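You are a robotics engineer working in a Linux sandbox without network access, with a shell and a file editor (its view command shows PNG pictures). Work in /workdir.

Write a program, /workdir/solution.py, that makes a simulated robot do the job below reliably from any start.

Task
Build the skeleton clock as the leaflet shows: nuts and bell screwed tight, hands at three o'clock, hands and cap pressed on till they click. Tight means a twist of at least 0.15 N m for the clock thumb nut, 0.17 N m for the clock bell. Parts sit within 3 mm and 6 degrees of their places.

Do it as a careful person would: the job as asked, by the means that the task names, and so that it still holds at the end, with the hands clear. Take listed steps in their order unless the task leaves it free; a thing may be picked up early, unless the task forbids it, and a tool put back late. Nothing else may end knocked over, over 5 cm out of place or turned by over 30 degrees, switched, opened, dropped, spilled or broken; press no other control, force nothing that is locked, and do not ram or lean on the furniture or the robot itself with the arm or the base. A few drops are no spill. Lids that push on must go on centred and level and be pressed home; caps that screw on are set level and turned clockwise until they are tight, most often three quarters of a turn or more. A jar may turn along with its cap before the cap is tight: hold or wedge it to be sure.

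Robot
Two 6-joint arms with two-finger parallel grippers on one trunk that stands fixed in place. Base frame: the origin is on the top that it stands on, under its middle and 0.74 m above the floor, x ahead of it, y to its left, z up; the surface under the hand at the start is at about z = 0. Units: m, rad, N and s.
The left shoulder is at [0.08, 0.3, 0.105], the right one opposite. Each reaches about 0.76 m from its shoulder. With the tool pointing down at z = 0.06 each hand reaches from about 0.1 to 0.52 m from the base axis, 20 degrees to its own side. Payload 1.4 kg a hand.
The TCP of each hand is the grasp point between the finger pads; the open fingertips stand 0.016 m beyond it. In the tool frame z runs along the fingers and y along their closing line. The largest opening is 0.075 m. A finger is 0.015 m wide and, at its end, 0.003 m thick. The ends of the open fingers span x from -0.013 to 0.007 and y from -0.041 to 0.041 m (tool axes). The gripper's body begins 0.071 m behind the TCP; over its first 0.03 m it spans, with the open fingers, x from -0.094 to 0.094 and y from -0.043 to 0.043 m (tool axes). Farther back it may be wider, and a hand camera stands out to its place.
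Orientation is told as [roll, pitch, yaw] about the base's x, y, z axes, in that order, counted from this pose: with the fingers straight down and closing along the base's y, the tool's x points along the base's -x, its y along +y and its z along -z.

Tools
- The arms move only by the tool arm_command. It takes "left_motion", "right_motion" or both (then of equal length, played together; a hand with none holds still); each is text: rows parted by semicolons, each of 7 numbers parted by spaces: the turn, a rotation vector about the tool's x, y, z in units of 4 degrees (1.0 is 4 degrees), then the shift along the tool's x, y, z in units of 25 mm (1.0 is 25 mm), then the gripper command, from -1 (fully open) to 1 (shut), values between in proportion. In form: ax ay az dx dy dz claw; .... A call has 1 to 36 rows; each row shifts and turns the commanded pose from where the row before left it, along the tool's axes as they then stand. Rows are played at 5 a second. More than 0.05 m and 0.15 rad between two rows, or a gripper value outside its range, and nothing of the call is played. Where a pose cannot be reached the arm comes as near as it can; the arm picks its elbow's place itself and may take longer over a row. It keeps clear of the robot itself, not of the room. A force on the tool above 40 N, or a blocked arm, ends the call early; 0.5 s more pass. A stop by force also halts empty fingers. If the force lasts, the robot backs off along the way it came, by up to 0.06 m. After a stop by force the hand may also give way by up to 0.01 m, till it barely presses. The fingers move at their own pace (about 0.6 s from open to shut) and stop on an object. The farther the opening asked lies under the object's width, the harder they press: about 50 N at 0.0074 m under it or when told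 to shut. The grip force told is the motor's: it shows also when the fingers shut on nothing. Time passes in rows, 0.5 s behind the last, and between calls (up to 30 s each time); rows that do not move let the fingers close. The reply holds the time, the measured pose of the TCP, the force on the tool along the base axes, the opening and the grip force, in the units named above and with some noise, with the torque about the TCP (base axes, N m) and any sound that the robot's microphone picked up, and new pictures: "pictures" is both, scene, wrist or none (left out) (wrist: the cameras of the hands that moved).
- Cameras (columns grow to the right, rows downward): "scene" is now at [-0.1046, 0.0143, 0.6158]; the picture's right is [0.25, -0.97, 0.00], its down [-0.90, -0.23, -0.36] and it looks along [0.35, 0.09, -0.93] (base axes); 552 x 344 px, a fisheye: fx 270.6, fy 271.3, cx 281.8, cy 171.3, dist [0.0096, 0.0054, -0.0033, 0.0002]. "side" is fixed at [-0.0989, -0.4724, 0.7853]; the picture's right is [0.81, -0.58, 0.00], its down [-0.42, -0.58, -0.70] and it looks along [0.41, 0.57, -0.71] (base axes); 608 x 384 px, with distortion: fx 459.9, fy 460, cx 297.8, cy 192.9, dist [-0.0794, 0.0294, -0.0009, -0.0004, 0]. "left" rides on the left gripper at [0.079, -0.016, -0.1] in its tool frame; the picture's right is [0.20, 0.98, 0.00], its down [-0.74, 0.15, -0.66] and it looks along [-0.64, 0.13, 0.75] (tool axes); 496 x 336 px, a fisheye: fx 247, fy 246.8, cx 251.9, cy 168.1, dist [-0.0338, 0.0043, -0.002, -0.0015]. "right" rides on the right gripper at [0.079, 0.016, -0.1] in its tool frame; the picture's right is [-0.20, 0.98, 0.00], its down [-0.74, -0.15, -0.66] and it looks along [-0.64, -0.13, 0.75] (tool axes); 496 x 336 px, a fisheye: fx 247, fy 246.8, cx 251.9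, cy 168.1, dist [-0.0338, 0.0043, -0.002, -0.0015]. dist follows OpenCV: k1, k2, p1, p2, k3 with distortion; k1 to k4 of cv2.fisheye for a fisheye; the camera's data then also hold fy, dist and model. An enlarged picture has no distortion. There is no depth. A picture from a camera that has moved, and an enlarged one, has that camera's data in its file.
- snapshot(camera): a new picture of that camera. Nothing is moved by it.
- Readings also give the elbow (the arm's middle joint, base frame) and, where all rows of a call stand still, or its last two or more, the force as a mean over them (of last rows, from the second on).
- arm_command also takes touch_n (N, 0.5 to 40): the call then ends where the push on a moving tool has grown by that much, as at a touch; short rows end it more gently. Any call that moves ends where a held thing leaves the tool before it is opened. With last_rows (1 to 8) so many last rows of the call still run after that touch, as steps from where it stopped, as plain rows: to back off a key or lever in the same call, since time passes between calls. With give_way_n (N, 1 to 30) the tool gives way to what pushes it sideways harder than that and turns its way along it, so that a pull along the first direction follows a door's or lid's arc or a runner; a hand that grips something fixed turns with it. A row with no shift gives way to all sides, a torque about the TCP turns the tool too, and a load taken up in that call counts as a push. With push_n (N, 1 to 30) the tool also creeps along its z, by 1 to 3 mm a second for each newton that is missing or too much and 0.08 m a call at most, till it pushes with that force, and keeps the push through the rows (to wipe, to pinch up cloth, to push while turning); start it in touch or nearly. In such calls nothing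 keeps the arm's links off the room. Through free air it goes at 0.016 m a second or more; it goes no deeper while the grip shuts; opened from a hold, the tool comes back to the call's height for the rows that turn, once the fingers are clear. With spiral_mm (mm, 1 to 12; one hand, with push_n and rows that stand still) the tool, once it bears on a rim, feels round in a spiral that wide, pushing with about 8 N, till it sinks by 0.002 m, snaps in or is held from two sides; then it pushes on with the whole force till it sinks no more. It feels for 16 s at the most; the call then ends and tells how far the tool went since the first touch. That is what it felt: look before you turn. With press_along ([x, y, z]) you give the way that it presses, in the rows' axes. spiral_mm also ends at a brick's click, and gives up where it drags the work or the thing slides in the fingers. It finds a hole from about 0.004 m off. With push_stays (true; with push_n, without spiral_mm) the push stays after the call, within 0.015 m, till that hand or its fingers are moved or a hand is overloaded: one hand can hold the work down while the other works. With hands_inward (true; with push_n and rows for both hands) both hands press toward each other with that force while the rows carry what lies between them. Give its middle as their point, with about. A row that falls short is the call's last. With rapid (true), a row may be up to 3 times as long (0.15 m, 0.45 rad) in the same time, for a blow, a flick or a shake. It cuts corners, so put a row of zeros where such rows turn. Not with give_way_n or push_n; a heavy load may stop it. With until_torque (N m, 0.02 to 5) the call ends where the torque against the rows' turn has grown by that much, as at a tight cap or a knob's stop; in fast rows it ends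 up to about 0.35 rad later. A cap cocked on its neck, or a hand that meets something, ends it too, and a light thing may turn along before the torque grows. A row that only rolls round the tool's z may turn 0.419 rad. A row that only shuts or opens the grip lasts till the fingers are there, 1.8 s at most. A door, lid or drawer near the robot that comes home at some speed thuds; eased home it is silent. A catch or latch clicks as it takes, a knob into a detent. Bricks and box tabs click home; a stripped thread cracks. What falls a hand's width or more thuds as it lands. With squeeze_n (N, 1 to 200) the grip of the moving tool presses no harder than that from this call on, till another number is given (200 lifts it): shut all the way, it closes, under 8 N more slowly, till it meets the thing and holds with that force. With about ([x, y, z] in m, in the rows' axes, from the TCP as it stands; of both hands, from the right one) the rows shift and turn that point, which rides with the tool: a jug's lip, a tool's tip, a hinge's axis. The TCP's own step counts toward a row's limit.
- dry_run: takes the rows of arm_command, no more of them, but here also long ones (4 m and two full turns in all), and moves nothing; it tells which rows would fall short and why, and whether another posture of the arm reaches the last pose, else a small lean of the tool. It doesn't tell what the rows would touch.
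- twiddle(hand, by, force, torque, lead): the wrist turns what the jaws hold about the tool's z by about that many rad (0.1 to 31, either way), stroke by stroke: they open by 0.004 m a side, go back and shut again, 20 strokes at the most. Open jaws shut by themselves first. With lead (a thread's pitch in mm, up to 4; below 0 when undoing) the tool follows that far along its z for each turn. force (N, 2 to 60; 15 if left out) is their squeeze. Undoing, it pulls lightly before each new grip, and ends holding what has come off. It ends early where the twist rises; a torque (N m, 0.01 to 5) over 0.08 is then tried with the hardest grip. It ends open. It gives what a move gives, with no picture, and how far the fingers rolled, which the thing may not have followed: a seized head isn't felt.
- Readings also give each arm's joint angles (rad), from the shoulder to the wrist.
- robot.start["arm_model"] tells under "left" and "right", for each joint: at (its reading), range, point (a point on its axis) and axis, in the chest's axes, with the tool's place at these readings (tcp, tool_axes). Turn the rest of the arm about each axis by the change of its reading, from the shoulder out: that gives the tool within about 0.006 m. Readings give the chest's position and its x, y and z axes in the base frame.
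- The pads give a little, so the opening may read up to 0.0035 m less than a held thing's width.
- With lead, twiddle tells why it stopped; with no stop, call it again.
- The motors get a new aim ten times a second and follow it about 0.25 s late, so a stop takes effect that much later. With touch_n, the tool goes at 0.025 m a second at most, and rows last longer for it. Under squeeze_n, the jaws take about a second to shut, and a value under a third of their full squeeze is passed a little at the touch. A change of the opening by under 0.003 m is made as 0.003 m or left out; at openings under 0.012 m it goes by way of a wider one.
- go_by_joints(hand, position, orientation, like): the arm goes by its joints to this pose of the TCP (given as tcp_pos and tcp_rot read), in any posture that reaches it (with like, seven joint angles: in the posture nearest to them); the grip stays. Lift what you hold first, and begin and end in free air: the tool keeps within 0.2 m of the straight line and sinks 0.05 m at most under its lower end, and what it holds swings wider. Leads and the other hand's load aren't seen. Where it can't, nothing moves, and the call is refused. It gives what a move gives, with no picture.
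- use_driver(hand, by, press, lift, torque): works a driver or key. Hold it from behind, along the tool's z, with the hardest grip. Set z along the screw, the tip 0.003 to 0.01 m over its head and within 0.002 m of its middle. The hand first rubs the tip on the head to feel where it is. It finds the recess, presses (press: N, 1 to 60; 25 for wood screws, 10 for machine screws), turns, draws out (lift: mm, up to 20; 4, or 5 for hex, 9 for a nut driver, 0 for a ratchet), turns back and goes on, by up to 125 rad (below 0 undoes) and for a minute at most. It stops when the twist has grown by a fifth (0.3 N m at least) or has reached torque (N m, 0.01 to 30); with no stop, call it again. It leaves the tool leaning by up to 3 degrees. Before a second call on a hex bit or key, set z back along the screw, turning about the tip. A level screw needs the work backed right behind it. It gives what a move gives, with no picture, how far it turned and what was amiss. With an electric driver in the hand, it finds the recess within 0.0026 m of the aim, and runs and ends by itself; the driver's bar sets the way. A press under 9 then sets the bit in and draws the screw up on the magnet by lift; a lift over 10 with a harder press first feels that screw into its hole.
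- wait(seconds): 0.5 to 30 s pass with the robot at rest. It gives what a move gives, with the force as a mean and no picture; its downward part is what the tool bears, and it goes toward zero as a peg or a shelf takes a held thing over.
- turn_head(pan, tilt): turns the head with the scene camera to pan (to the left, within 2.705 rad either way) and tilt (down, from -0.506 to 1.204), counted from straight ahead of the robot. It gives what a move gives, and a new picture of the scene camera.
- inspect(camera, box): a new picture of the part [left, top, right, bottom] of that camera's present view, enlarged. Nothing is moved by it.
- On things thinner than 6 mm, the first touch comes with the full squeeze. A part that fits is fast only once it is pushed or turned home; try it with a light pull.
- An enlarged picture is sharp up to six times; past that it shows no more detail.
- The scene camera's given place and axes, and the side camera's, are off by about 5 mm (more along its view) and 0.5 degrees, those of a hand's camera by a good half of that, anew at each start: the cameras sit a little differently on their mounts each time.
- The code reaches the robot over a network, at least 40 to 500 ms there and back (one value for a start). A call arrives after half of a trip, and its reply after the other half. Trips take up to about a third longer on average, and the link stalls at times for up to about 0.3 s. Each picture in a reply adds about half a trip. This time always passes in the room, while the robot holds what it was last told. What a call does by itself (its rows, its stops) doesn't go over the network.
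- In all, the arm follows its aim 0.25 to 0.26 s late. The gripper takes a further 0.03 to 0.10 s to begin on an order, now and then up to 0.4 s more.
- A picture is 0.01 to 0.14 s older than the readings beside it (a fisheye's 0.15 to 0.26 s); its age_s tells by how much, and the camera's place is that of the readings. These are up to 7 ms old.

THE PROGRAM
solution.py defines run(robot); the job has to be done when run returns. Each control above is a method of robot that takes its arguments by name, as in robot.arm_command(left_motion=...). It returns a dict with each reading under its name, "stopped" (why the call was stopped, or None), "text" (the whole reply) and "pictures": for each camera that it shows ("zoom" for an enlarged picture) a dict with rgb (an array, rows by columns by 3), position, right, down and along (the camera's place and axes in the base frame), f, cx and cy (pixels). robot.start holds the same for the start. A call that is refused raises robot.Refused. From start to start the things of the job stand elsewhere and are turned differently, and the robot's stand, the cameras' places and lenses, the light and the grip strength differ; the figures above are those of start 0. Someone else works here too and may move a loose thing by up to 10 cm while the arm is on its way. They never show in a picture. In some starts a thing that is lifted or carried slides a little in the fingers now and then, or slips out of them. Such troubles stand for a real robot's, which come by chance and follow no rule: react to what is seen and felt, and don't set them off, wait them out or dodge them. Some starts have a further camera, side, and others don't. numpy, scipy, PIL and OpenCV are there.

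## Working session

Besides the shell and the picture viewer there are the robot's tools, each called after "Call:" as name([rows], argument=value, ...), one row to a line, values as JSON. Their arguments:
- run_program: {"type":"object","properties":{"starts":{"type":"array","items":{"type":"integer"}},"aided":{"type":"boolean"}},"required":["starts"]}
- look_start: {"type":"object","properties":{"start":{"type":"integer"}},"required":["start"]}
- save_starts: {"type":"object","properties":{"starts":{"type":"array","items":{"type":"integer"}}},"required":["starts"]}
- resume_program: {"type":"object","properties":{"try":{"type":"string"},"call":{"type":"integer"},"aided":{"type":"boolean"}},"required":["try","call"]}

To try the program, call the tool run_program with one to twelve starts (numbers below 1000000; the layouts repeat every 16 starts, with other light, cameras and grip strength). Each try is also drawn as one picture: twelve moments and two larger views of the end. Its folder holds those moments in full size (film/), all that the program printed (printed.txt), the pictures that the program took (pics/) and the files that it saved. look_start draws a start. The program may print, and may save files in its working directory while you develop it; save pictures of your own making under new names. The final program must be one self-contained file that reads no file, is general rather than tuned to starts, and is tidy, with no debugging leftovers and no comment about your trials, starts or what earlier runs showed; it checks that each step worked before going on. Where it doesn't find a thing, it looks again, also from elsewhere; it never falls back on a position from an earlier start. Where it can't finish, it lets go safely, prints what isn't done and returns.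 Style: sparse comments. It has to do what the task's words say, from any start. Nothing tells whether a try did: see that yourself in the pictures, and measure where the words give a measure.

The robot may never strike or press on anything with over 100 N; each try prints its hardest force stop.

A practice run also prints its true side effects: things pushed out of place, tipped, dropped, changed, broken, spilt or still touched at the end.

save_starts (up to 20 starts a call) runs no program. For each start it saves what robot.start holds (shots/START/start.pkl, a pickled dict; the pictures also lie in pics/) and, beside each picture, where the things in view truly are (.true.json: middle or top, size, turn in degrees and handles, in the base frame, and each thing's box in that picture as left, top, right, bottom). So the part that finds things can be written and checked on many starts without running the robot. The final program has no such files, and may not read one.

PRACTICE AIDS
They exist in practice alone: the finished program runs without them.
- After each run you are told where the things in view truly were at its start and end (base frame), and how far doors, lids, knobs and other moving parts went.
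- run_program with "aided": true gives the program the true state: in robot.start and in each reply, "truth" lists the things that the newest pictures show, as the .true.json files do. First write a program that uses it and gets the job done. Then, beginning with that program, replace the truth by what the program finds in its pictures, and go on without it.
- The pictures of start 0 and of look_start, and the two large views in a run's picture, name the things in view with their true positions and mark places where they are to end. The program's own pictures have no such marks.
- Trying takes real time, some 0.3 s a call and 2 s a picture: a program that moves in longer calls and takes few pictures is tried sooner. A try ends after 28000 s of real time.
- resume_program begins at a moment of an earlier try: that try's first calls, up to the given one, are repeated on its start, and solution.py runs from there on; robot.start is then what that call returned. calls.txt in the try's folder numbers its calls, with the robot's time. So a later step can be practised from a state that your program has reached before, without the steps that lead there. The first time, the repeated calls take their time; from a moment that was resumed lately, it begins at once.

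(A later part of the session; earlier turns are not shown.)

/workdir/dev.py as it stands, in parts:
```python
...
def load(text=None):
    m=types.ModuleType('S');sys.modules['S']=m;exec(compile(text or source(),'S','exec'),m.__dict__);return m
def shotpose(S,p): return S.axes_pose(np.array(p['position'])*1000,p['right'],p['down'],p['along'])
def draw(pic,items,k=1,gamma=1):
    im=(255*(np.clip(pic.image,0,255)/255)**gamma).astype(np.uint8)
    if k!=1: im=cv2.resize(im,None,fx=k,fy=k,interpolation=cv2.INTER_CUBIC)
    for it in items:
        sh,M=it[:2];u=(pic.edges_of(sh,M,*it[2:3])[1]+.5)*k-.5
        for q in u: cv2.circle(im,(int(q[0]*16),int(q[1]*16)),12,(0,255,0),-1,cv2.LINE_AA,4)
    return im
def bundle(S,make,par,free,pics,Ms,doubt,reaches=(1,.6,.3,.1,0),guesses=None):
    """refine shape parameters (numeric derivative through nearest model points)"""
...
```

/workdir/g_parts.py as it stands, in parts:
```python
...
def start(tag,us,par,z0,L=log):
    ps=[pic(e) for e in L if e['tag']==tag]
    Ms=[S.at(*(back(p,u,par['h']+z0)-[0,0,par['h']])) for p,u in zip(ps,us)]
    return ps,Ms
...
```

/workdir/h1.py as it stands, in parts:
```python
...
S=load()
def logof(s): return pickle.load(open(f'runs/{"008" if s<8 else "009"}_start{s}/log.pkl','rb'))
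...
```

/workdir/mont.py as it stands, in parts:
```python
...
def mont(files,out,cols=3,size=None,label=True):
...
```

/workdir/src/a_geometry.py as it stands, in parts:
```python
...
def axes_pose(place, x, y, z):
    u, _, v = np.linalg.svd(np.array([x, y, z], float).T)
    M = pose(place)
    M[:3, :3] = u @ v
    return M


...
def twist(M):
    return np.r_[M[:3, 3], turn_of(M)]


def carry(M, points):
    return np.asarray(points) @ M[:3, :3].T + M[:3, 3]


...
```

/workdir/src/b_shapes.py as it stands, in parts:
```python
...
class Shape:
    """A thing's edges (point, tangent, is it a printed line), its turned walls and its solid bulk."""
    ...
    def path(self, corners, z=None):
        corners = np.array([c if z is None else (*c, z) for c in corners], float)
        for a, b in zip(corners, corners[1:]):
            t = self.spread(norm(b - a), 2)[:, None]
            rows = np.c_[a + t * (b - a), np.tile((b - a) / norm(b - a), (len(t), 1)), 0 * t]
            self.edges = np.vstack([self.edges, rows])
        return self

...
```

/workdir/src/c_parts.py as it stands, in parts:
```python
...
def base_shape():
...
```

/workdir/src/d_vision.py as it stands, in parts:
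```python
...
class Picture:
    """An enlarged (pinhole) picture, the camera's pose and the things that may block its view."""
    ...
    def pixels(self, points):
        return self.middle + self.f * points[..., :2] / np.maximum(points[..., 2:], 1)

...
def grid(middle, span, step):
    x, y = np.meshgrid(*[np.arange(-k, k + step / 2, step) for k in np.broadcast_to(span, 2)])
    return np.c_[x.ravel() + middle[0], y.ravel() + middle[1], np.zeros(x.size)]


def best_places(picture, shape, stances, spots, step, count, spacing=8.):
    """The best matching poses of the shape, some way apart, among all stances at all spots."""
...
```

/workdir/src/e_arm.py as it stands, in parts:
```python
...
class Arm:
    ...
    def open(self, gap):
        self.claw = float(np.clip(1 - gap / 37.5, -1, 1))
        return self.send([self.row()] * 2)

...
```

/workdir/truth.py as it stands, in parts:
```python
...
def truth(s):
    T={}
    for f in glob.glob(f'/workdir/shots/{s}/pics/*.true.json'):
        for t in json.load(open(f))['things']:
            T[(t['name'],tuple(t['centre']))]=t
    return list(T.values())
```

```bash
cd /workdir; cat dev.py harness.py exp.py h1.py h2.py solution.py truth.py mont.py
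```

```text
import sys,glob,pickle,types,numpy as np,cv2
np.set_printoptions(precision=2,suppress=True,linewidth=200)
def source(): return ''.join(open(f).read() for f in sorted(glob.glob('/workdir/src/*.py')))
def load(text=None):
    m=types.ModuleType('S');sys.modules['S']=m;exec(compile(text or source(),'S','exec'),m.__dict__);return m
def shotpose(S,p): return S.axes_pose(np.array(p['position'])*1000,p['right'],p['down'],p['along'])
def draw(pic,items,k=1,gamma=1):
    im=(255*(np.clip(pic.image,0,255)/255)**gamma).astype(np.uint8)
    if k!=1: im=cv2.resize(im,None,fx=k,fy=k,interpolation=cv2.INTER_CUBIC)
    for it in items:
        sh,M=it[:2];u=(pic.edges_of(sh,M,*it[2:3])[1]+.5)*k-.5
        for q in u: cv2.circle(im,(int(q[0]*16),int(q[1]*16)),12,(0,255,0),-1,cv2.LINE_AA,4)
    return im
def bundle(S,make,par,free,pics,Ms,doubt,reaches=(1,.6,.3,.1,0),guesses=None):
    """refine shape parameters (numeric derivative through nearest model points)"""
    par=dict(par);Ms=list(Ms);G=list(guesses or Ms)
    for reach in reaches:
      for rep in range(2):
        sh=make(par);n=len(free);N=n+6*len(pics);H=np.eye(N)*1e-2;g=np.zeros(N);sc=[]
        shs=[make({**par,k:par[k]+1e-4}) for k in free]
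        for i,(p,M) in enumerate(zip(pics,Ms)):
            p=p[0] if isinstance(p,list) else p
            f=S.Fit.match(p,sh,M,reach,())
            if not f: continue
            sl,mi,cl,sk=S.Fit.misses(M,*f);w=cl/(1+(mi/sk)**2)**2/sk**2;sc.append(np.mean(cl*np.exp(-(mi/sk)**2)))
            Jm=np.zeros((len(mi),N));Jm[:,n+6*i:n+6*i+6]=sl
            from scipy.spatial import cKDTree
            for j,s2 in enumerate(shs):
                P2=s2.outline(S.carry(S.inv(M),p.camera[:3,3]))[:,:3];d,ix=cKDTree(P2).query(f[1])
                Jm[:,j]=np.where(d<.01,((P2[ix]-f[1])*sl[:,:3]).sum(1)/1e-4,0)
            H+=Jm.T*w@Jm;g+=Jm.T@(w*mi);pr=np.array(doubt,float)**-2;s=slice(n+6*i,n+6*i+6)
            H[s,s]+=np.diag(pr);g[s]-=pr*S.twist(S.inv(G[i])@M)
        x=np.linalg.solve(H,g)
        for j,k in enumerate(free): par[k]+=x[j]
        Ms=[M@S.pose(x[n+6*i:][:3],x[n+6*i+3:][:3]) for i,M in enumerate(Ms)]
    sd=np.sqrt(np.diag(np.linalg.inv(H)))
    print({k:(round(float(par[k]),2),round(float(sd[j]),2)) for j,k in enumerate(free)},np.array(sc))
    return par,Ms
import dev,pickle,numpy as np,cv2,time,os
class Rec:
    """wraps the robot: counts calls, prints extra text"""
    def __init__(s,robot,verbose=True): s._r=robot;s.start=robot.start;s.Refused=robot.Refused;s.n=0;s.verbose=verbose
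    def __getattr__(s,k):
        if k.startswith('_'): raise AttributeError(k)
        f=getattr(s._r,k)
        def g(**a):
            r=f(**a);s.n+=1
            ex=[l for l in r['text'].split('\n') if not l.startswith(('t:','left_','right_','chest','head','left joints','right joints'))]
            if ex and s.verbose and k not in('inspect','snapshot'): print('   >',s.n,k,' | '.join(ex)[:400])
            return r
        return g
LOG=[]
def keep(tag,pic,**k):
    LOG.append(dict(tag=tag,shot=pic.shot,camera=pic.camera,**k))
def patch(S):
    o=S.Picture.__init__
    def init(s,shot,*a,**k): o(s,shot,*a,**k);s.shot=shot
    S.Picture.__init__=init
def save(): pickle.dump(LOG,open('log.pkl','wb'))
from dev import *
import harness as H
S=None
def setup(robot):
    global S
    S=load();H.patch(S);return S,H.Rec(robot)
def tw(M): return S.twist(M)*[1,1,1,57.3,57.3,57.3]
def st(A,tag=''): print(f'{A.robot.n:4d} {A.reply["t"]:6.1f}',tag,'tip',S.carry(A.tool,(0,0,16)),'lag',tw(S.inv(A.reading)@A.aim)[:3],'F',A.force,'M',A.torque,'gap',round(A.gap,1),A.reply[A.side+'_grasp_force'],A.reply['stopped'] or '')
def show(name,p,items): cv2.imwrite(f'{len(H.LOG):03d}_{name}.jpg',draw(p,items)[...,::-1]);H.keep(name,p,items=[it[1] for it in items])
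def calibrate(L,B):
    base=S.base_shape();sights=[]
    for i,(x,y,z,yaw,lean) in enumerate([(0,0,135,-.6,.1),(0,0,135,.5,0),(-10,20,135,-2.2,0),(30,0,135,-1.4,.45),(-40,0,110,0,-.25),(-10,40,130,-1.5,-.1),(50,10,130,.1,.3),(0,-40,130,.9,.1)]):
        if i==0: print('fingers',L.see_fingers(),S.carry(L.eye,L.fingertips))
        G=S.tool_at([B[0,3]+x,B[1,3]+y,z+10],yaw,lean);G=L.true_chain(L.solve(G,stiff=15.,margin=.08)[0])[0]
        L.travel(G,130);p=L.look(S.carry(B,[10,0,10]),125)
        best=max([S.Fit(base,B,[p],[15,15,15,.08,.08,.08],8 if i<3 else 4,start=B@S.at(*d)) for d in ([(a,b) for a in(-12,0,12) for b in(-8,0,8)] if i<2 else [(0,0)])],key=lambda f:f.score)
        f=S.Fit(base,best.pose,[p],[15,15,15,.08,.08,.08],1)
        if f.score>.5: sights.append((L.q,S.inv(p.camera)@f.pose));B=L.adjust(sights,B)
    print('cal',tw(B),L.spread,np.degrees(L.errors[:10]),L.errors[10:13],np.degrees(L.errors[13:]))
    return B
def locate(A,part,M,span=9,rad=None,screens=()):
    p=A.look(S.carry(M,(0,0,part.height/2)),rad or max(part.shape.rods[:,2].max(initial=0),part.height/2,np.abs(part.shape.edges[:,:2]).max())+span+6,screens)
    D=[6,6,2,.02,.02,.1 if part.keyed else 1e-4];g=np.arange(-span,span+.1,3)
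    f=max([S.Fit(part.shape,M,[p],D,2,start=S.at(a,b)@M) for a in g for b in g],key=lambda f:f.score)
    print('  locate',part.name,round(f.score,2),tw(f.pose));show('loc',p,[(part.shape,f.pose)]);return f.pose
def pick(A,part,M,yaw,lean,span=9):
    g=S.at(0,0,0,-S.yaw_of(M))@S.tool_at((0,0,part.grip),yaw,lean);top=part.height-part.grip
    A.open(min(75,part.width+14));A.travel(S.raised(M@g,top+30));M=locate(A,part,M,span)
    if S.tilt_of(M)<.05: M=S.level(M)
    A.settle(S.raised(M@g,top+5));M=locate(A,part,M,0)
    if S.tilt_of(M)<.05: M=S.level(M)
    A.settle(S.raised(M@g,top+5));A.move(M@g,pace=10);A.settle(M@g);st(A,'down')
    hold=S.inv(A.tool)@M;A.shut();st(A,'shut');hold[1,3]=0;A.move(S.raised(A.tool,25),pace=15);st(A,'lift')
    return inhand(A,part,hold,2)
def inhand(A,part,hold,reach=1):
    p=A.look(S.carry(A.tool@hold,(0,0,part.height*.6)),max(part.height/2,np.abs(part.shape.edges[:,:2]).max())+5)
    f=S.Fit(part.shape,A.tool@hold,[p],[2,2,2,.04,.04,.05 if part.keyed else 1e-4],reach);h=S.inv(A.tool)@f.pose
    print('  inhand',round(f.score,2),f.count,'change',tw(S.inv(hold)@h),'top in tool',S.carry(h,(0,0,part.height)));show('inh',p,[(part.shape,f.pose)]);return h
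def basefit(A,clock,B,part,hold,P):
    sc=[(part.shape,A.tool@hold)] if part else [];p=A.look(P,85,sc)
    f=S.Fit(clock,B,[p],[3,3,3,.015,.015,.015],2);show('base',p,[(clock,f.pose)]);print('  base',round(f.score,2),f.count,tw(S.inv(B)@f.pose));return f.pose
def align(A,clock,B,part,hold,seat,h,n=4):
    for i in range(n):
        hold=inhand(A,part,hold);B2=basefit(A,clock,B,part,hold,S.carry(B@seat,(0,0,h/2)))
        want=S.raised(B2@seat,h);e=tw(S.inv(want)@A.tool@hold);print('  err',e)
        if S.norm(e[:2])<.35 and S.norm(e[3:5])<.5 and abs(e[2])<1.5 and abs(e[5])<.7: break
        A.move(want@S.inv(hold),pace=10,still=2)
    return B2,hold
def seat_for(B,hold,u,v,z,yaw):
    s=S.at(u,v,z);G=B@s@S.inv(hold);return s@S.at(0,0,0,yaw-np.arctan2(-G[0,1],G[1,1]))
from dev import *
from truth import truth
from mont import mont
S=load()
def logof(s): return pickle.load(open(f'runs/{"008" if s<8 else "009"}_start{s}/log.pkl','rb'))
if __name__=='__main__':
  rows=[]
  for s in range(0,16):
    P=[(e['tag'],S.Picture(e['pic'],shotpose(S,e['pic']))) for e in logof(s) if e['tag'].startswith('tile')]
    if s==0: print([(t,round(p.f)) for t,p in P])
    T=truth(s);row=[]
    for n in('spring barrel','large brass wheel','copper wheel','steel escape wheel','blue anchor','clock pillar','clock thumb nut','short hour hand'):
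        t=[t for t in T if t['name']==n];im=np.zeros((100,100,3),np.uint8);best=-1
        if t:
          c=np.array(t[0]['centre'])*1000
          for tag,p in P:
            if tag!=('tile0' if c[1]<420 and n!='short hour hand' else 'tile1'): continue
            u=p.pixels(S.carry(S.inv(p.camera),c));w=min(u.min(),551-u.max())
            if w>best: best=w;im=cv2.getRectSubPix(p.image,(100,100),tuple(u)).astype(np.uint8)
        row.append(im)
    rows.append(np.vstack(row))
  mont([np.hstack(rows)],'v/a.png',1)
from h1 import *
import time
base=S.base_shape();ims=[]
for s in range(16):
    P=[S.Picture(e['pic'],shotpose(S,e['pic'])) for e in logof(s) if e['tag']=='tile0']
    for sh,c,z in((base,[300,150,25],25),(S.PLATE.shape,[390,-30,12],12)):
        p=max(P,key=lambda p:-S.norm(p.pixels(S.carry(S.inv(p.camera),c))-276));t=time.time()
        pl=S.best_places(p,sh,[S.at(0,0,z,a) for a in np.radians(np.arange(-24,25,4))],S.grid(c,(90,170),5),5,2,12)
        f=S.Fit(sh,pl[0][1],[p],[8,8,3,.01,.01,.1],4)
        print(s,[round(float(a),2) for a,_ in pl],S.twist(f.pose)*[1,1,1,57,57,57],round(f.score,2),round(time.time()-t,2),end=' | ')
    print()
import sys; sys.path.insert(0,'/workdir')
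from exp import *
def run(robot):
    S,robot=setup(robot);L=S.Arm(robot,'left')
    def lag(tag):
        d=L.aim[:3,3]-L.reading[:3,3];qa=L.solve(L.aim,L.q,true=False,margin=-.2)[0]
        print(f'{tag:14s}{L.reply["t"]:6.1f}',d,'dq',(qa-L.q)*1000,'F',L.force)
    def go(G,**k): L.follow([L.solve(G,L.q)[0]],fine=False,**k)
    def wait(t): L.take(robot.wait(seconds=t));lag('  wait')
    np.set_printoptions(precision=1)
    G=S.tool_at([290,130,130],-.6,.2);go(S.raised(L.tool,30));go(G);lag('long')
    for t in(.5,1,2,5): wait(t)
    for ax in range(3):
        for d in(1,2,3,2,1,0):
            go(S.pose(np.eye(3)[ax]*d)@G);lag(f'step {ax} {d}')
        wait(2)
    for d in((10,0,0),(-10,0,0),(0,10,0),(0,-10,0),(0,0,10)):
        go(S.pose(d)@G);go(G);lag(f'from {d}');wait(2)
    def wig(amp,dirn):
        P=[S.pose(np.array(dirn)*a)@G for a in amp]+[G];Rs=[L.aim]+P
        L.send([L.row(S.inv(a)@b) for a,b in zip(Rs,Rs[1:])]+[L.row()]);L.aim=G
    for d in((10,0,0),(0,-10,0),(0,0,10)):
        go(S.pose(d)@G);wig([0,0,-4,-4,3,3,-2,-2,1,1,-.5],(.6,.6,.6));lag(f'wig {d}')
import json,glob,pickle
def truth(s):
    T={}
    for f in glob.glob(f'/workdir/shots/{s}/pics/*.true.json'):
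        for t in json.load(open(f))['things']:
            T[(t['name'],tuple(t['centre']))]=t
    return list(T.values())
import sys
from PIL import Image, ImageDraw
def mont(files,out,cols=3,size=None,label=True):
    ims=[Image.open(f).convert('RGB') if isinstance(f,str) else Image.fromarray(f) for f in files]
    if size:
        ims=[im.resize((size,int(im.size[1]*size/im.size[0])),Image.LANCZOS) for im in ims]
    w=max(i.size[0] for i in ims);h=max(i.size[1] for i in ims)
    rows=(len(ims)+cols-1)//cols
    W=Image.new('RGB',(w*min(cols,len(ims)),h*rows))
    d=ImageDraw.Draw(W)
    for i,im in enumerate(ims):
        W.paste(im,((i%cols)*w,(i//cols)*h))
        if label and isinstance(files[i],str): d.text(((i%cols)*w+3,(i//cols)*h+2),files[i].split('/')[-1][:-4],fill=(255,255,0))
    W.save(out)
if __name__=='__main__':
    out=sys.argv[1];cols=int(sys.argv[2]);size=int(sys.argv[3])
    mont(sys.argv[4:],out,cols,size or None)
```

View /workdir/start0/pics/000_scene.png

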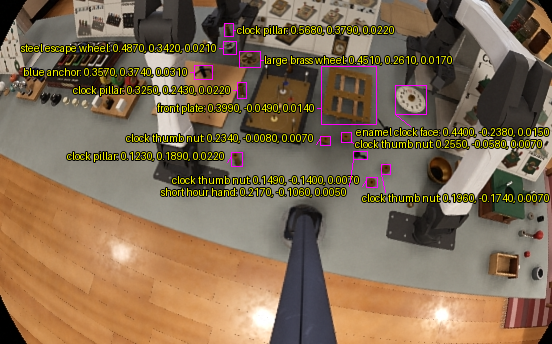

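View /workdir/start0/pics/000_side.png

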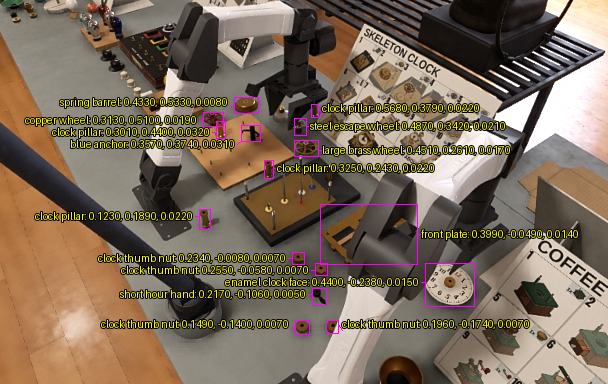

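```bash
cd /workdir; python3 mont.py v/a.png 2 0 start0/pics/000_left.png start0/pics/000_right.png shots/10/pics/000_left.png shots/9/pics/000_right.png; python3 -c "
from truth import truth
import numpy as np
for s in range(16):
    T=truth(s)
    print(s,' '.join('%s(%d,%d)'%(t['name'].split()[-2][:3] if 'wheel' in t['name'] else t['name'].split()[-1][:3],t['centre'][0]*1000,t['centre'][1]*1000) for t in sorted(T,key=lambda t:t['name'])))
print(truth(0)[0])
"
```

```text
0 anc(357,374) pil(568,379) pil(123,189) pil(301,440) pil(325,243) nut(234,-8) nut(255,-58) nut(149,-140) nut(196,-174) cop(313,510) fac(440,-238) pla(399,-49) bra(451,261) han(217,-106) bar(433,533) esc(487,342)
1 anc(274,414) pil(417,523) pil(462,420) pil(133,589) pil(357,346) nut(159,108) nut(146,10) nut(154,-37) nut(240,-42) cop(500,552) fac(430,-199) pla(405,-9) bra(473,346) han(236,-180) bar(391,449) esc(56,441)
2 anc(342,94) pil(444,590) pil(454,354) pil(463,409) pil(452,502) nut(273,62) nut(182,38) nut(37,88) nut(239,12) cop(260,367) fac(434,-103) pla(411,49) bra(452,653) han(257,-79) bar(358,515) esc(375,639)
3 anc(118,182) pil(252,340) pil(439,254) pil(343,350) pil(343,270) nut(220,-31) nut(57,79) nut(228,-196) nut(116,-159) cop(158,318) fac(431,-261) pla(356,-48) bra(446,336) han(212,-80) bar(363,442) esc(178,513)
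4 anc(488,402) pil(374,415) pil(124,416) pil(227,284) pil(195,538) nut(261,11) nut(197,-74) nut(222,-126) nut(47,-126) cop(245,428) fac(418,-230) pla(402,-56) bra(71,131) han(301,-228) bar(466,549) esc(244,344)
5 anc(277,368) pil(349,590) pil(353,409) pil(437,302) pil(381,541) nut(94,131) nut(174,-79) nut(204,-139) nut(144,-130) cop(122,411) fac(424,-231) pla(380,-55) bra(174,284) han(206,-209) bar(274,519) esc(539,474)
6 anc(112,467) pil(37,467) pil(145,201) pil(350,312) pil(272,251) nut(115,32) nut(164,56) nut(188,-11) nut(59,-71) cop(453,318) fac(414,-248) pla(381,-47) bra(467,405) han(173,-119) bar(367,535) esc(258,518)
7 anc(356,98) pil(-2,486) pil(305,622) pil(295,491) pil(146,211) nut(220,67) nut(104,131) nut(113,-10) nut(227,17) cop(77,449) fac(502,-87) pla(390,57) bra(397,544) han(248,-84) bar(206,618) esc(364,375)
8 anc(172,192) pil(562,379) pil(171,381) pil(174,532) pil(500,343) nut(265,-41) nut(201,-1) nut(168,-92) nut(148,-225) cop(416,265) fac(400,-210) pla(401,-55) bra(411,353) han(178,-140) bar(97,504) esc(253,285)
9 anc(373,561) pil(347,303) pil(475,483) pil(138,287) pil(127,118) nut(122,35) nut(257,-13) nut(183,-27) nut(79,-107) cop(331,366) fac(458,-187) pla(394,-43) bra(433,278) han(194,-147) bar(186,487) esc(105,180)
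10 anc(392,49) pil(236,483) pil(523,556) pil(463,342) pil(492,137) nut(147,193) nut(187,92) nut(120,18) nut(187,11) cop(155,456) fac(438,-92) pla(374,52) bra(616,495) han(246,-33) bar(363,451) esc(20,557)
11 anc(464,244) pil(385,414) pil(578,463) pil(72,458) pil(160,193) nut(114,88) nut(102,33) nut(162,-96) nut(220,-99) cop(271,318) fac(417,-252) pla(388,-48) bra(400,331) han(261,-202) bar(317,488) esc(128,406)
12 anc(154,206) pil(445,560) pil(650,364) pil(488,228) pil(209,537) nut(174,42) nut(188,-68) nut(267,-62) nut(113,-223) cop(137,422) fac(426,-255) pla(400,-61) bra(416,343) han(264,-244) bar(375,450) esc(281,477)
13 anc(419,367) pil(98,455) pil(472,586) pil(166,610) pil(342,337) nut(124,144) nut(159,62) nut(230,86) nut(76,13) cop(254,542) fac(438,-126) pla(398,62) bra(61,532) han(271,-76) bar(615,491) esc(132,377)
14 anc(463,521) pil(287,414) pil(292,466) pil(158,460) pil(170,-26) nut(251,-41) nut(189,-125) nut(231,-113) nut(115,-187) cop(147,187) fac(438,-304) pla(394,-112) bra(467,213) han(261,-290) bar(361,244) esc(150,295)
15 anc(254,384) pil(377,566) pil(154,513) pil(376,507) pil(321,509) nut(143,83) nut(234,38) nut(169,17) nut(150,-49) cop(393,430) fac(407,-149) pla(380,45) bra(136,417) han(243,-62) bar(297,589) esc(98,560)
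{'name': 'spring barrel', 'centre': [0.433, 0.533, 0.008], 'size': [0.066, 0.065, 0.016], 'yaw': -98.0, 'tilt': 0, 'foot_top_z': [0.0, 0.016], 'box': [399, 138, 441, 184]}
```

View /workdir/v/a.png

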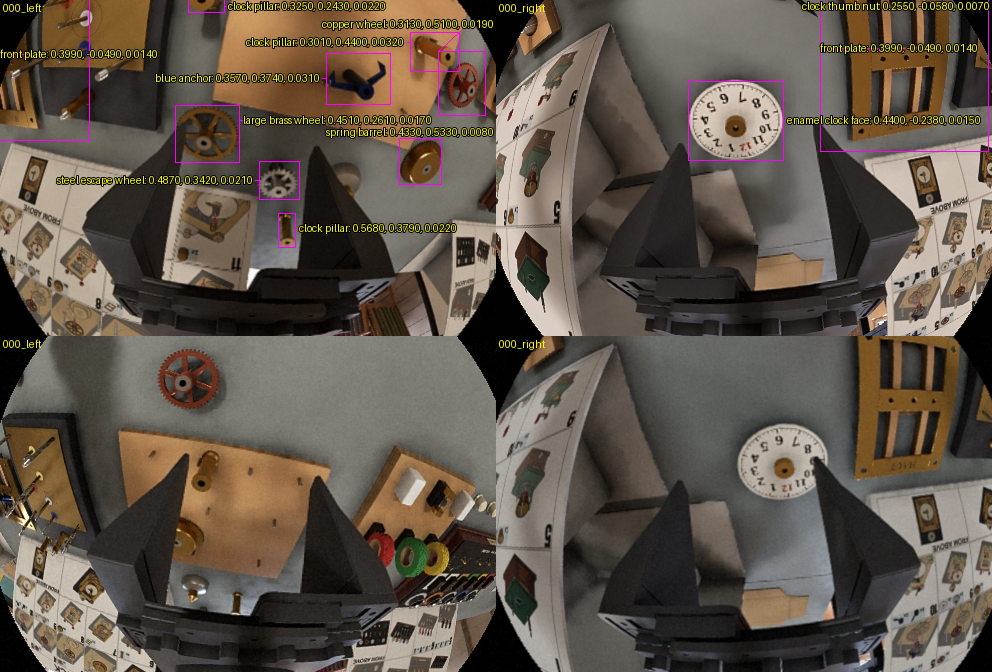

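```bash
cd /workdir; cat > t1.py <<'E'
from h1 import *
import glob
ims=[]
for s in (0,12,10,13,14,8):
    f=glob.glob(f'shots/{s}/pics/*side.png')
    print(s,f)
    if f: ims.append(f[0])
L=logof(12);print([(e['tag'],e['pic']['rgb'].shape) for e in L])
a=[e['pic']['rgb'] for e in L if e['tag']=='scene0']+[e['pic']['rgb'] for e in logof(10) if e['tag']=='scene0']
mont(ims[:4]+a,'v/a.png',2)
E
python3 t1.py
```

```text
0 ['shots/0/pics/000_side.png']
12 ['shots/12/pics/000_side.png']
10 ['shots/10/pics/000_side.png']
13 ['shots/13/pics/000_side.png']
14 ['shots/14/pics/000_side.png']
8 ['shots/8/pics/000_side.png']
[('scene0', (344, 552, 3)), ('tile0', (552, 552, 3)), ('tile0', (552, 552, 3)), ('tile0', (552, 552, 3)), ('tile0', (552, 552, 3)), ('tile0', (552, 552, 3)), ('tile0', (552, 552, 3)), ('tile0', (552, 552, 3)), ('tile0', (552, 552, 3)), ('tile0', (552, 552, 3)), ('scene0', (344, 552, 3)), ('tile0', (552, 552, 3)), ('tile0', (552, 552, 3)), ('tile0', (552, 552, 3)), ('tile0', (552, 552, 3)), ('tile0', (552, 552, 3)), ('scene1', (344, 552, 3)), ('tile1', (552, 552, 3)), ('tile1', (552, 552, 3)), ('tile1', (552, 552, 3)), ('tile1', (552, 552, 3)), ('tile1', (552, 552, 3)), ('tile1', (552, 552, 3)), ('scene1', (344, 552, 3)), ('tile1', (552, 552, 3)), ('tile1', (552, 552, 3)), ('tile1', (552, 552, 3)), ('tile1', (552, 552, 3)), ('tile1', (552, 552, 3))]
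```

View /workdir/v/a.png

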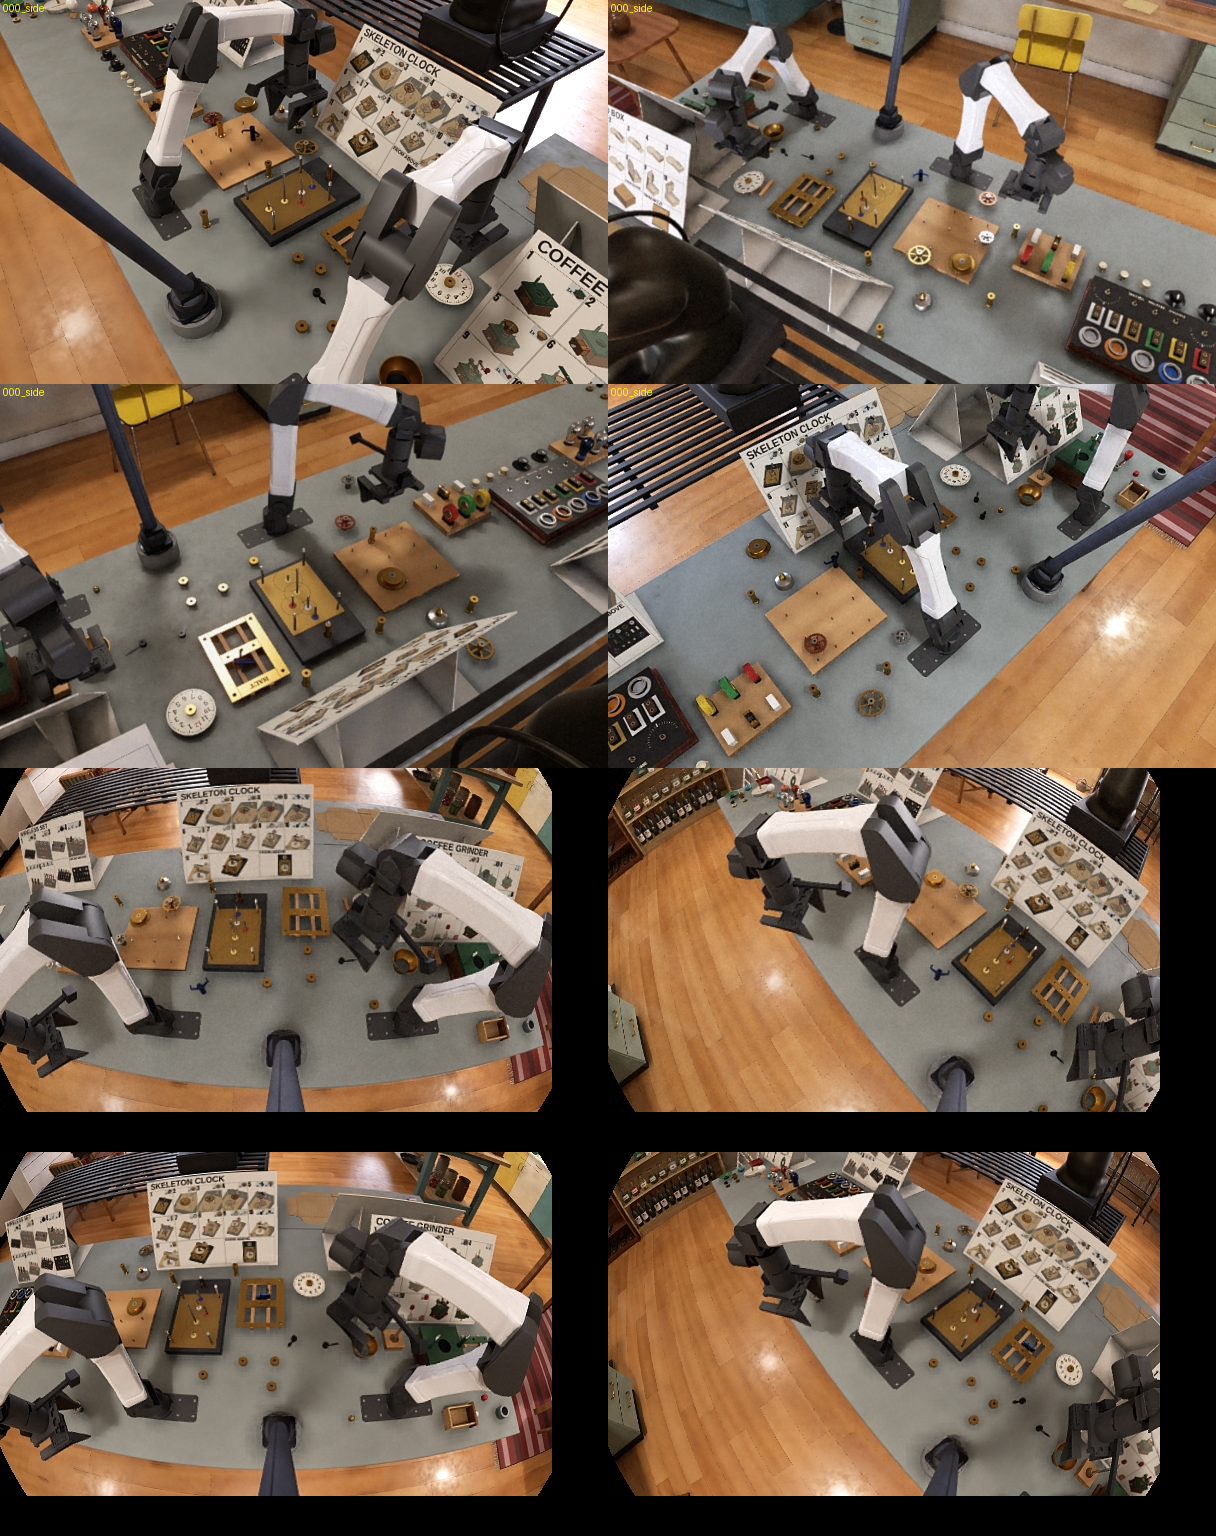

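```bash
cd /workdir; cat > t1.py <<'E'
from h1 import *
import json
def ray(p,u,v):
    K=np.array([[p['f'],0,p['cx']],[0,p.get('fy',p['f']),p['cy']],[0,0,1]])
    x=cv2.fisheye.undistortPoints(np.array([[[u,v]]],float),K,np.array(p['dist'],float))[0,0]
    C=shotpose(S,p);return C[:3,3],C[:3,:3]@np.r_[x,1]
def on(p,u,v,ax,val):
    o,d=ray(p,u,v);return o+d*(val-o[ax])/d[ax]
for s,c in((12,[(185,115),(314,111),(180,17),(312,18)]),(10,[(151,118),(279,115),(147,27),(278,19)])):
    p=[e['pic'] for e in logof(s) if e['tag']=='scene0'][0]
    a,b=on(p,*c[0],2,0),on(p,*c[1],2,0);print(a,b,on(p,*c[2],1,a[1]),on(p,*c[3],1,b[1]))
ims=[]
for s in (0,14,1,7):
    p=pickle.load(open(f'shots/{s}/start.pkl','rb'))['pictures']
    ims.append(p['right']['rgb']);
    ims.append([e['pic'] for e in logof(s) if e['tag']=='scene1'][0]['rgb'][:,:496][:336] if 0 else p['scene']['rgb'][:336,56:])
mont(ims,'v/a.png',2)
E
python3 t1.py
```

```text
[542.83 330.1    0.  ] [ 551.77 -105.95    0.  ] [731.41 330.1  274.5 ] [ 824.75 -105.95  205.1 ]
[538.71 461.59   0.  ] [532.87   9.75   0.  ] [737.09 461.59 254.57] [530.41   9.75 337.99]
```

View /workdir/v/a.png

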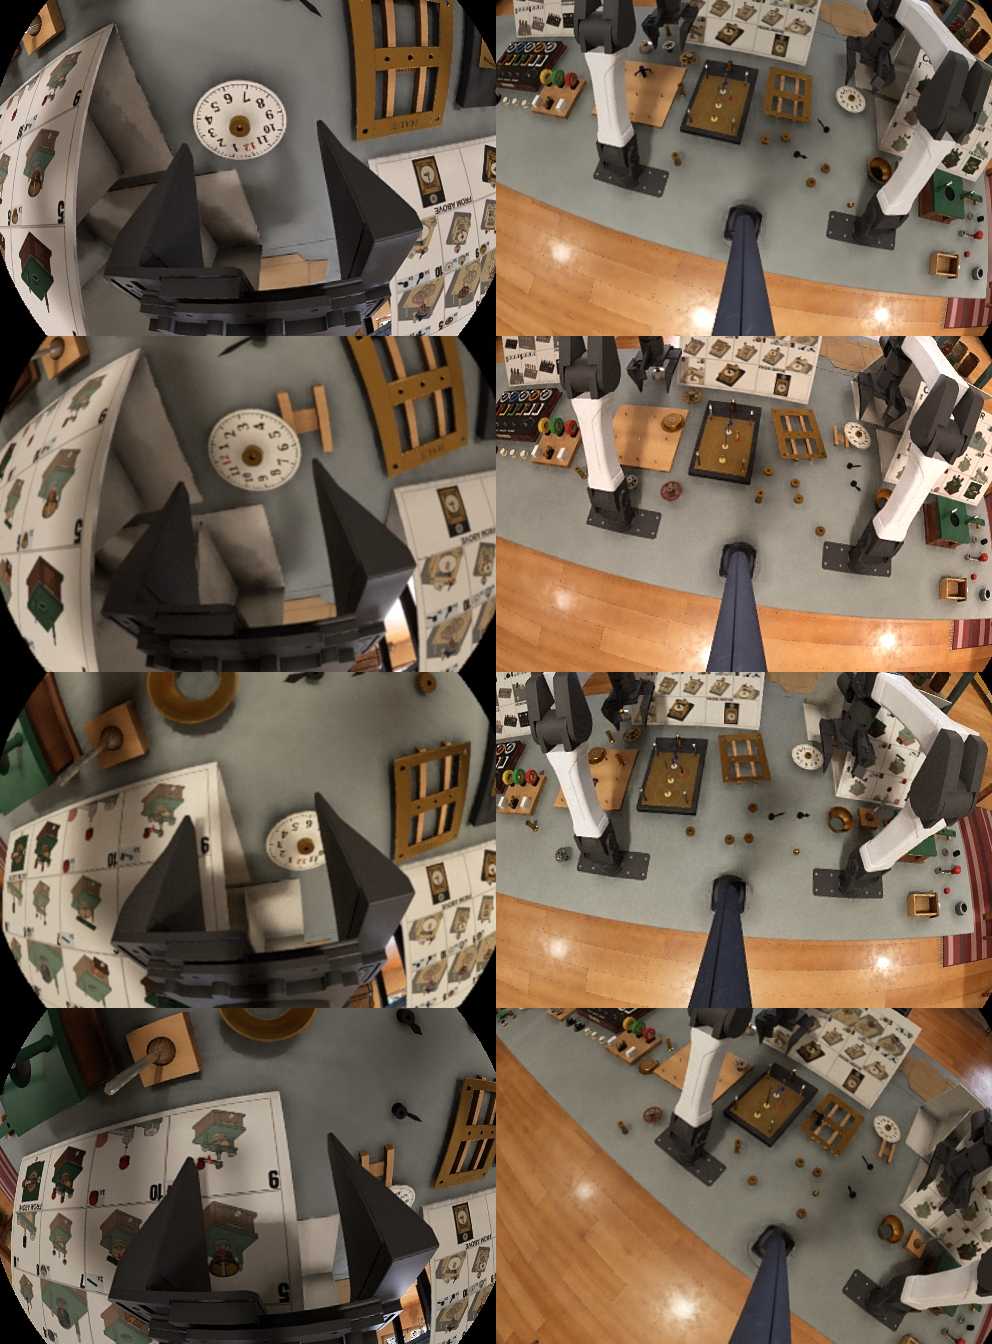

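```bash
cd /workdir; cat > t2.py <<'E'
from h1 import *
import os
base=S.base_shape()
def project(p,P):
    C=shotpose(S,p);X=S.carry(S.inv(C),P)
    if p.get('dist') is None or p.get('model')is None and 'dist' not in p: return np.array([p['cx'],p['cy']])+p['f']*X[:,:2]/X[:,2:]
    r=np.hypot(X[:,0],X[:,1]);a=np.arctan2(r,X[:,2]);d=a*(1+sum(k*a**(2*i+2) for i,k in enumerate(p['dist'])))
    return np.array([p['cx'],p['cy']])+p['f']*X[:,:2]*(d/r)[:,None]
def bases():
    if os.path.exists('bases.pkl'): return pickle.load(open('bases.pkl','rb'))
    R=[]
    for s in range(16):
        P=[S.Picture(e['pic'],shotpose(S,e['pic'])) for e in logof(s) if e['tag']=='tile0'];c=[300,150,25]
        p=max(P,key=lambda p:-S.norm(p.pixels(S.carry(S.inv(p.camera),c))-276))
        pl=S.best_places(p,base,[S.at(0,0,25,a) for a in np.radians(np.arange(-24,25,4))],S.grid(c,(90,170),5),5,2,12)
        R.append(max([S.Fit(base,m,[p],[8,8,8,.01,.01,.1],4) for _,m in pl],key=lambda f:f.score).pose)
    pickle.dump(R,open('bases.pkl','wb'));return R
if __name__=='__main__':
  Bs=bases();ims=[]
  for s in range(16):
    p=[e['pic'] for e in logof(s) if e['tag']=='scene0'][0] if 0 else pickle.load(open(f'shots/{s}/start.pkl','rb'))['pictures']['right']
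    v,u=np.meshgrid(np.arange(-150,-650,-2.),np.arange(350,-150,-2.));P=S.carry(Bs[s],np.c_[u.ravel(),v.ravel(),np.full(u.size,-25.)]);P[:,2]=0
    q=project(p,P).reshape(*u.shape,2).astype(np.float32);im=cv2.remap(p['rgb'],q,None,1)
    for k in range(25,250,50): im[k,::3]=(255,0,0)
    for k in range(25,250,50): im[::3,k]=(255,0,0)
    cv2.putText(im,str(s),(3,15),0,.5,(255,255,0));ims.append(im)
  mont(ims,'v/a.png',4)
E
python3 t2.py
```

```text
(no output)
```

View /workdir/v/a.png

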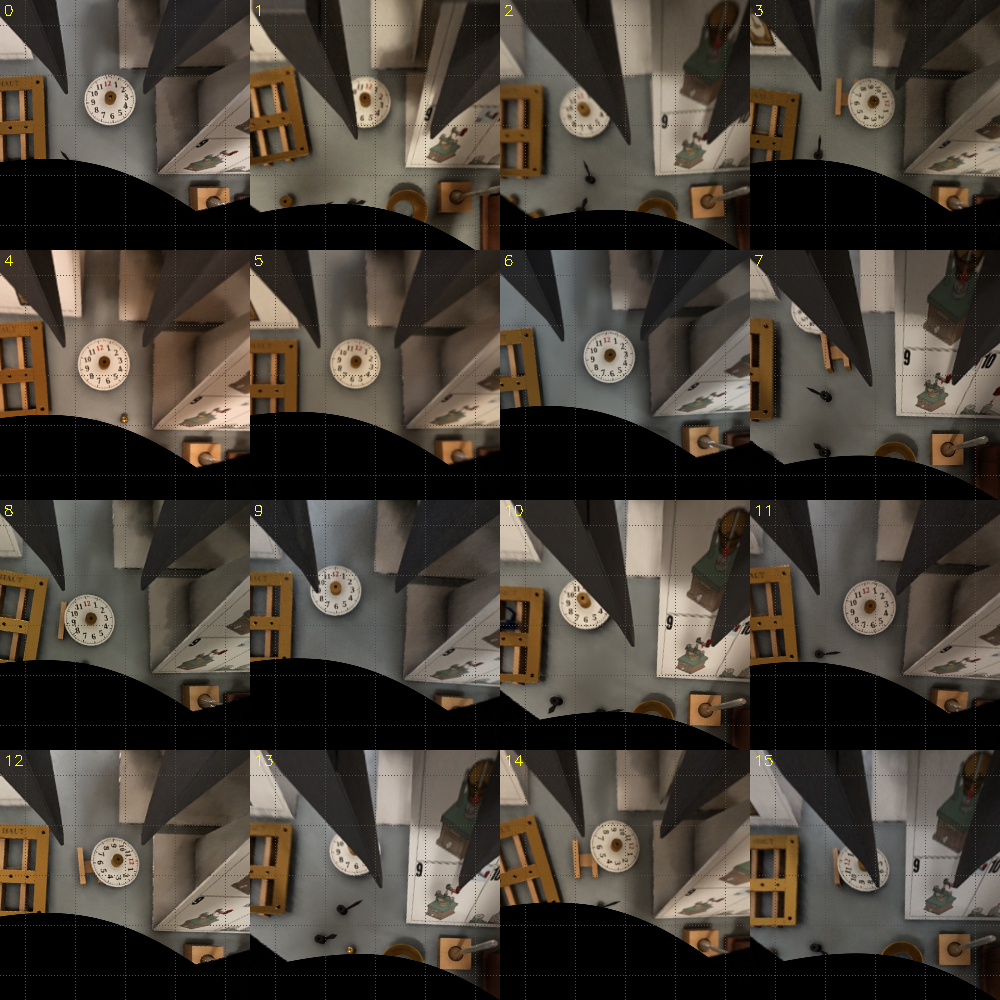

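```bash
cd /workdir; cat > t3.py <<'E'
from t2 import *
def pinhole(p,target,f,n=552):
    C=shotpose(S,p);z=np.array(target,float)-C[:3,3];z/=S.norm(z);x=np.cross(C[:3,1],z);x/=S.norm(x);N=S.axes_pose(C[:3,3],x,np.cross(z,x),z)
    u,v=np.meshgrid(np.arange(n),np.arange(n));P=S.carry(N,np.c_[(u.ravel()-n/2)/f,(v.ravel()-n/2)/f,np.ones(n*n)]*500)
    im=cv2.remap(p['rgb'],project(p,P).reshape(n,n,2).astype(np.float32),None,cv2.INTER_CUBIC)
    return S.Picture(dict(rgb=im,f=f,cx=n/2,cy=n/2),N)
def sheet(q):
    w,l,a=q['w'],q['l'],q['a']/100;t=(l*np.sin(a),l*np.cos(a))
    return S.Shape(6.).path([(0,-w,1),(0,w,1),(t[0],w,t[1]),(t[0],-w,t[1]),(0,-w,1)])
if __name__=='__main__':
  Bs=bases();ims=[];P=[];Ms=[];q=dict(w=220,l=330,a=62)
  for s in range(16):
    p=pinhole([e['pic'] for e in logof(s) if e['tag']=='scene0'][0],S.carry(Bs[s],(280,0,80)),620);sh=sheet(q)
    pl=S.best_places(p,sh,[S.at(0,0,0,a) for a in np.radians(np.arange(-9,10,3))],S.grid(S.carry(Bs[s],(240,0,0)),(70,160),8),8,3,16)
    f=max([S.Fit(sh,m,[p],[15,15,5,.01,.01,.05],8) for _,m in pl],key=lambda f:f.score);P.append(p);Ms.append(f.pose)
    print(s,[round(float(a),2) for a,_ in pl],round(f.score,2),S.twist(S.inv(Bs[s])@f.pose)*[1,1,1,57,57,57])
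  q,Ms=bundle(S,sheet,q,['w','l','a'],P,Ms,[15,15,3,.005,.005,.05],(8,6,4,2))
  mont([draw(p,[(sheet(q),M)])[80:400] for p,M in zip(P,Ms)],'v/a.png',4,330)
E
python3 t3.py
```

```text
0 [0.52, 0.45, 0.45] 0.51 [247.21   0.46 -27.62  -0.02  -0.09  -0.55]
1 [0.47, 0.43, 0.42] 0.57 [241.33 -12.21 -24.44   0.12   0.23  -0.53]
2 [0.55, 0.42, 0.41] 0.66 [250.72   9.71 -34.56  -0.19   0.95  -0.48]
3 [0.58, 0.49, 0.47] 0.54 [244.57 -59.25 -43.41   0.99   0.24   2.84]
4 [0.52, 0.44, 0.41] 0.55 [ 241.98 -105.63  -36.23   -1.2     0.56   -3.06]
5 [0.52, 0.51, 0.47] 0.54 [206.89 -29.3  -24.79   0.18   0.31  -0.12]
6 [0.62, 0.51, 0.5] 0.56 [244.06  73.35 -33.8    0.04  -0.11  -1.79]
7 [0.51, 0.45, 0.44] 0.55 [242.21 -20.4  -27.05   0.53   0.33  -0.03]
8 [0.52, 0.44, 0.43] 0.5 [238.59   8.54 -22.45   0.26  -0.26   0.2 ]
9 [0.6, 0.49, 0.46] 0.67 [241.68  14.25 -41.97   0.73   0.19   1.88]
10 [0.53, 0.43, 0.41] 0.52 [237.54  -6.66 -24.87  -1.25   0.41  -0.28]
11 [0.6, 0.53, 0.47] 0.58 [235.73  44.66 -37.4   -0.2    0.47  -1.48]
12 [0.49, 0.45, 0.43] 0.54 [254.33  -7.1  -37.46   0.54   0.42   2.55]
13 [0.52, 0.43, 0.43] 0.54 [235.43  -6.15 -30.87  -0.35   0.    -2.21]
14 [0.49, 0.45, 0.45] 0.49 [234.67  -3.24 -24.27   0.79  -0.35  -0.57]
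15 [0.46, 0.42, 0.42] 0.59 [216.95 -25.52 -22.58  -1.5    0.16  -3.61]
{'w': (215.74, 0.26), 'l': (324.42, 0.37), 'a': (52.94, 0.26)} [0.67 0.6  0.76 0.63 0.69 0.57 0.78 0.66 0.6  0.83 0.72 0.77 0.75 0.76 0.56 0.76]
```

View /workdir/v/a.png

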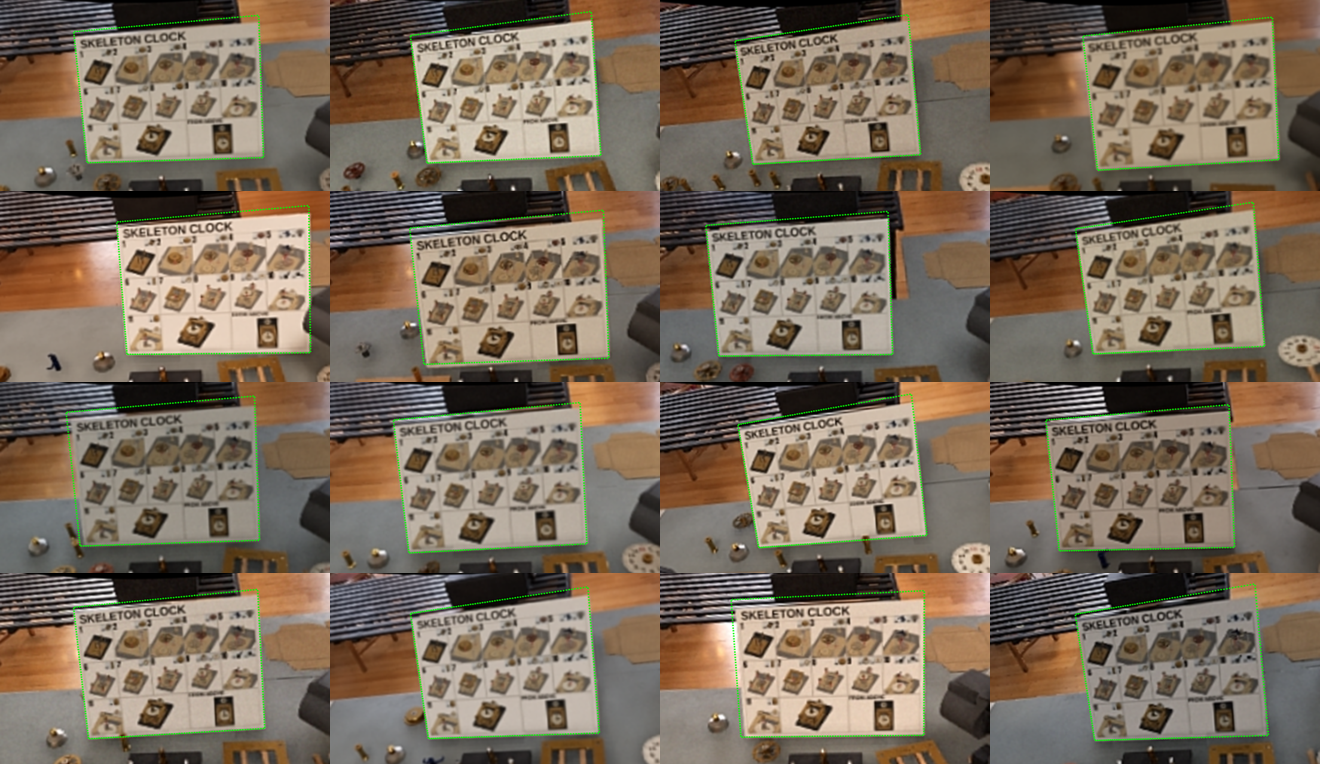

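```bash
cd /workdir; sed -i 's/q=dict(w=220,l=330,a=62)/q=dict(w=215,l=303,a=50)/' t3.py; python3 t3.py
```

```text
0 [0.63, 0.55, 0.51] 0.67 [262.78  -6.13 -28.07   1.36   0.77   2.21]
1 [0.65, 0.54, 0.48] 0.72 [239.61 -22.79 -22.73  -0.13   1.1   -0.75]
2 [0.59, 0.52, 0.5] 0.72 [260.14   3.97 -29.47   1.17   0.99   2.16]
3 [0.6, 0.52, 0.48] 0.72 [236.47 -59.22 -34.91   0.23   0.72   2.12]
4 [0.59, 0.48, 0.46] 0.65 [ 242.25 -104.74  -27.74   -0.61    0.92   -3.11]
5 [0.58, 0.53, 0.52] 0.61 [196.81 -46.71 -17.66   0.88   0.18   2.74]
6 [0.65, 0.56, 0.55] 0.76 [242.06  68.13 -31.88  -0.2    0.74  -2.05]
7 [0.64, 0.54, 0.5] 0.68 [241.76 -24.98 -22.23  -1.18   0.55  -3.31]
8 [0.63, 0.53, 0.49] 0.68 [245.47   6.45 -24.21  -1.39   0.19  -3.17]
9 [0.64, 0.51, 0.49] 0.71 [231.04  13.9  -25.85  -1.46   0.49  -1.68]
10 [0.6, 0.53, 0.43] 0.7 [239.97 -10.39 -23.73  -1.05   0.94  -1.22]
11 [0.57, 0.5, 0.48] 0.67 [224.89  41.01 -23.57  -1.42   0.6   -3.88]
12 [0.55, 0.49, 0.42] 0.64 [250.38  -9.77 -33.24   0.02   0.79   2.11]
13 [0.63, 0.52, 0.49] 0.65 [223.78 -21.79 -19.22   0.28   0.75  -1.69]
14 [0.61, 0.52, 0.48] 0.64 [246.42  -7.44 -27.45  -0.71   0.79  -2.32]
15 [0.53, 0.52, 0.45] 0.66 [214.26 -36.17 -19.9   -0.3    1.1   -2.94]
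{'w': (213.7, 0.26), 'l': (305.19, 0.34), 'a': (51.16, 0.24)} [0.69 0.86 0.75 0.61 0.74 0.62 0.83 0.81 0.78 0.86 0.88 0.86 0.59 0.7  0.8  0.85]
```

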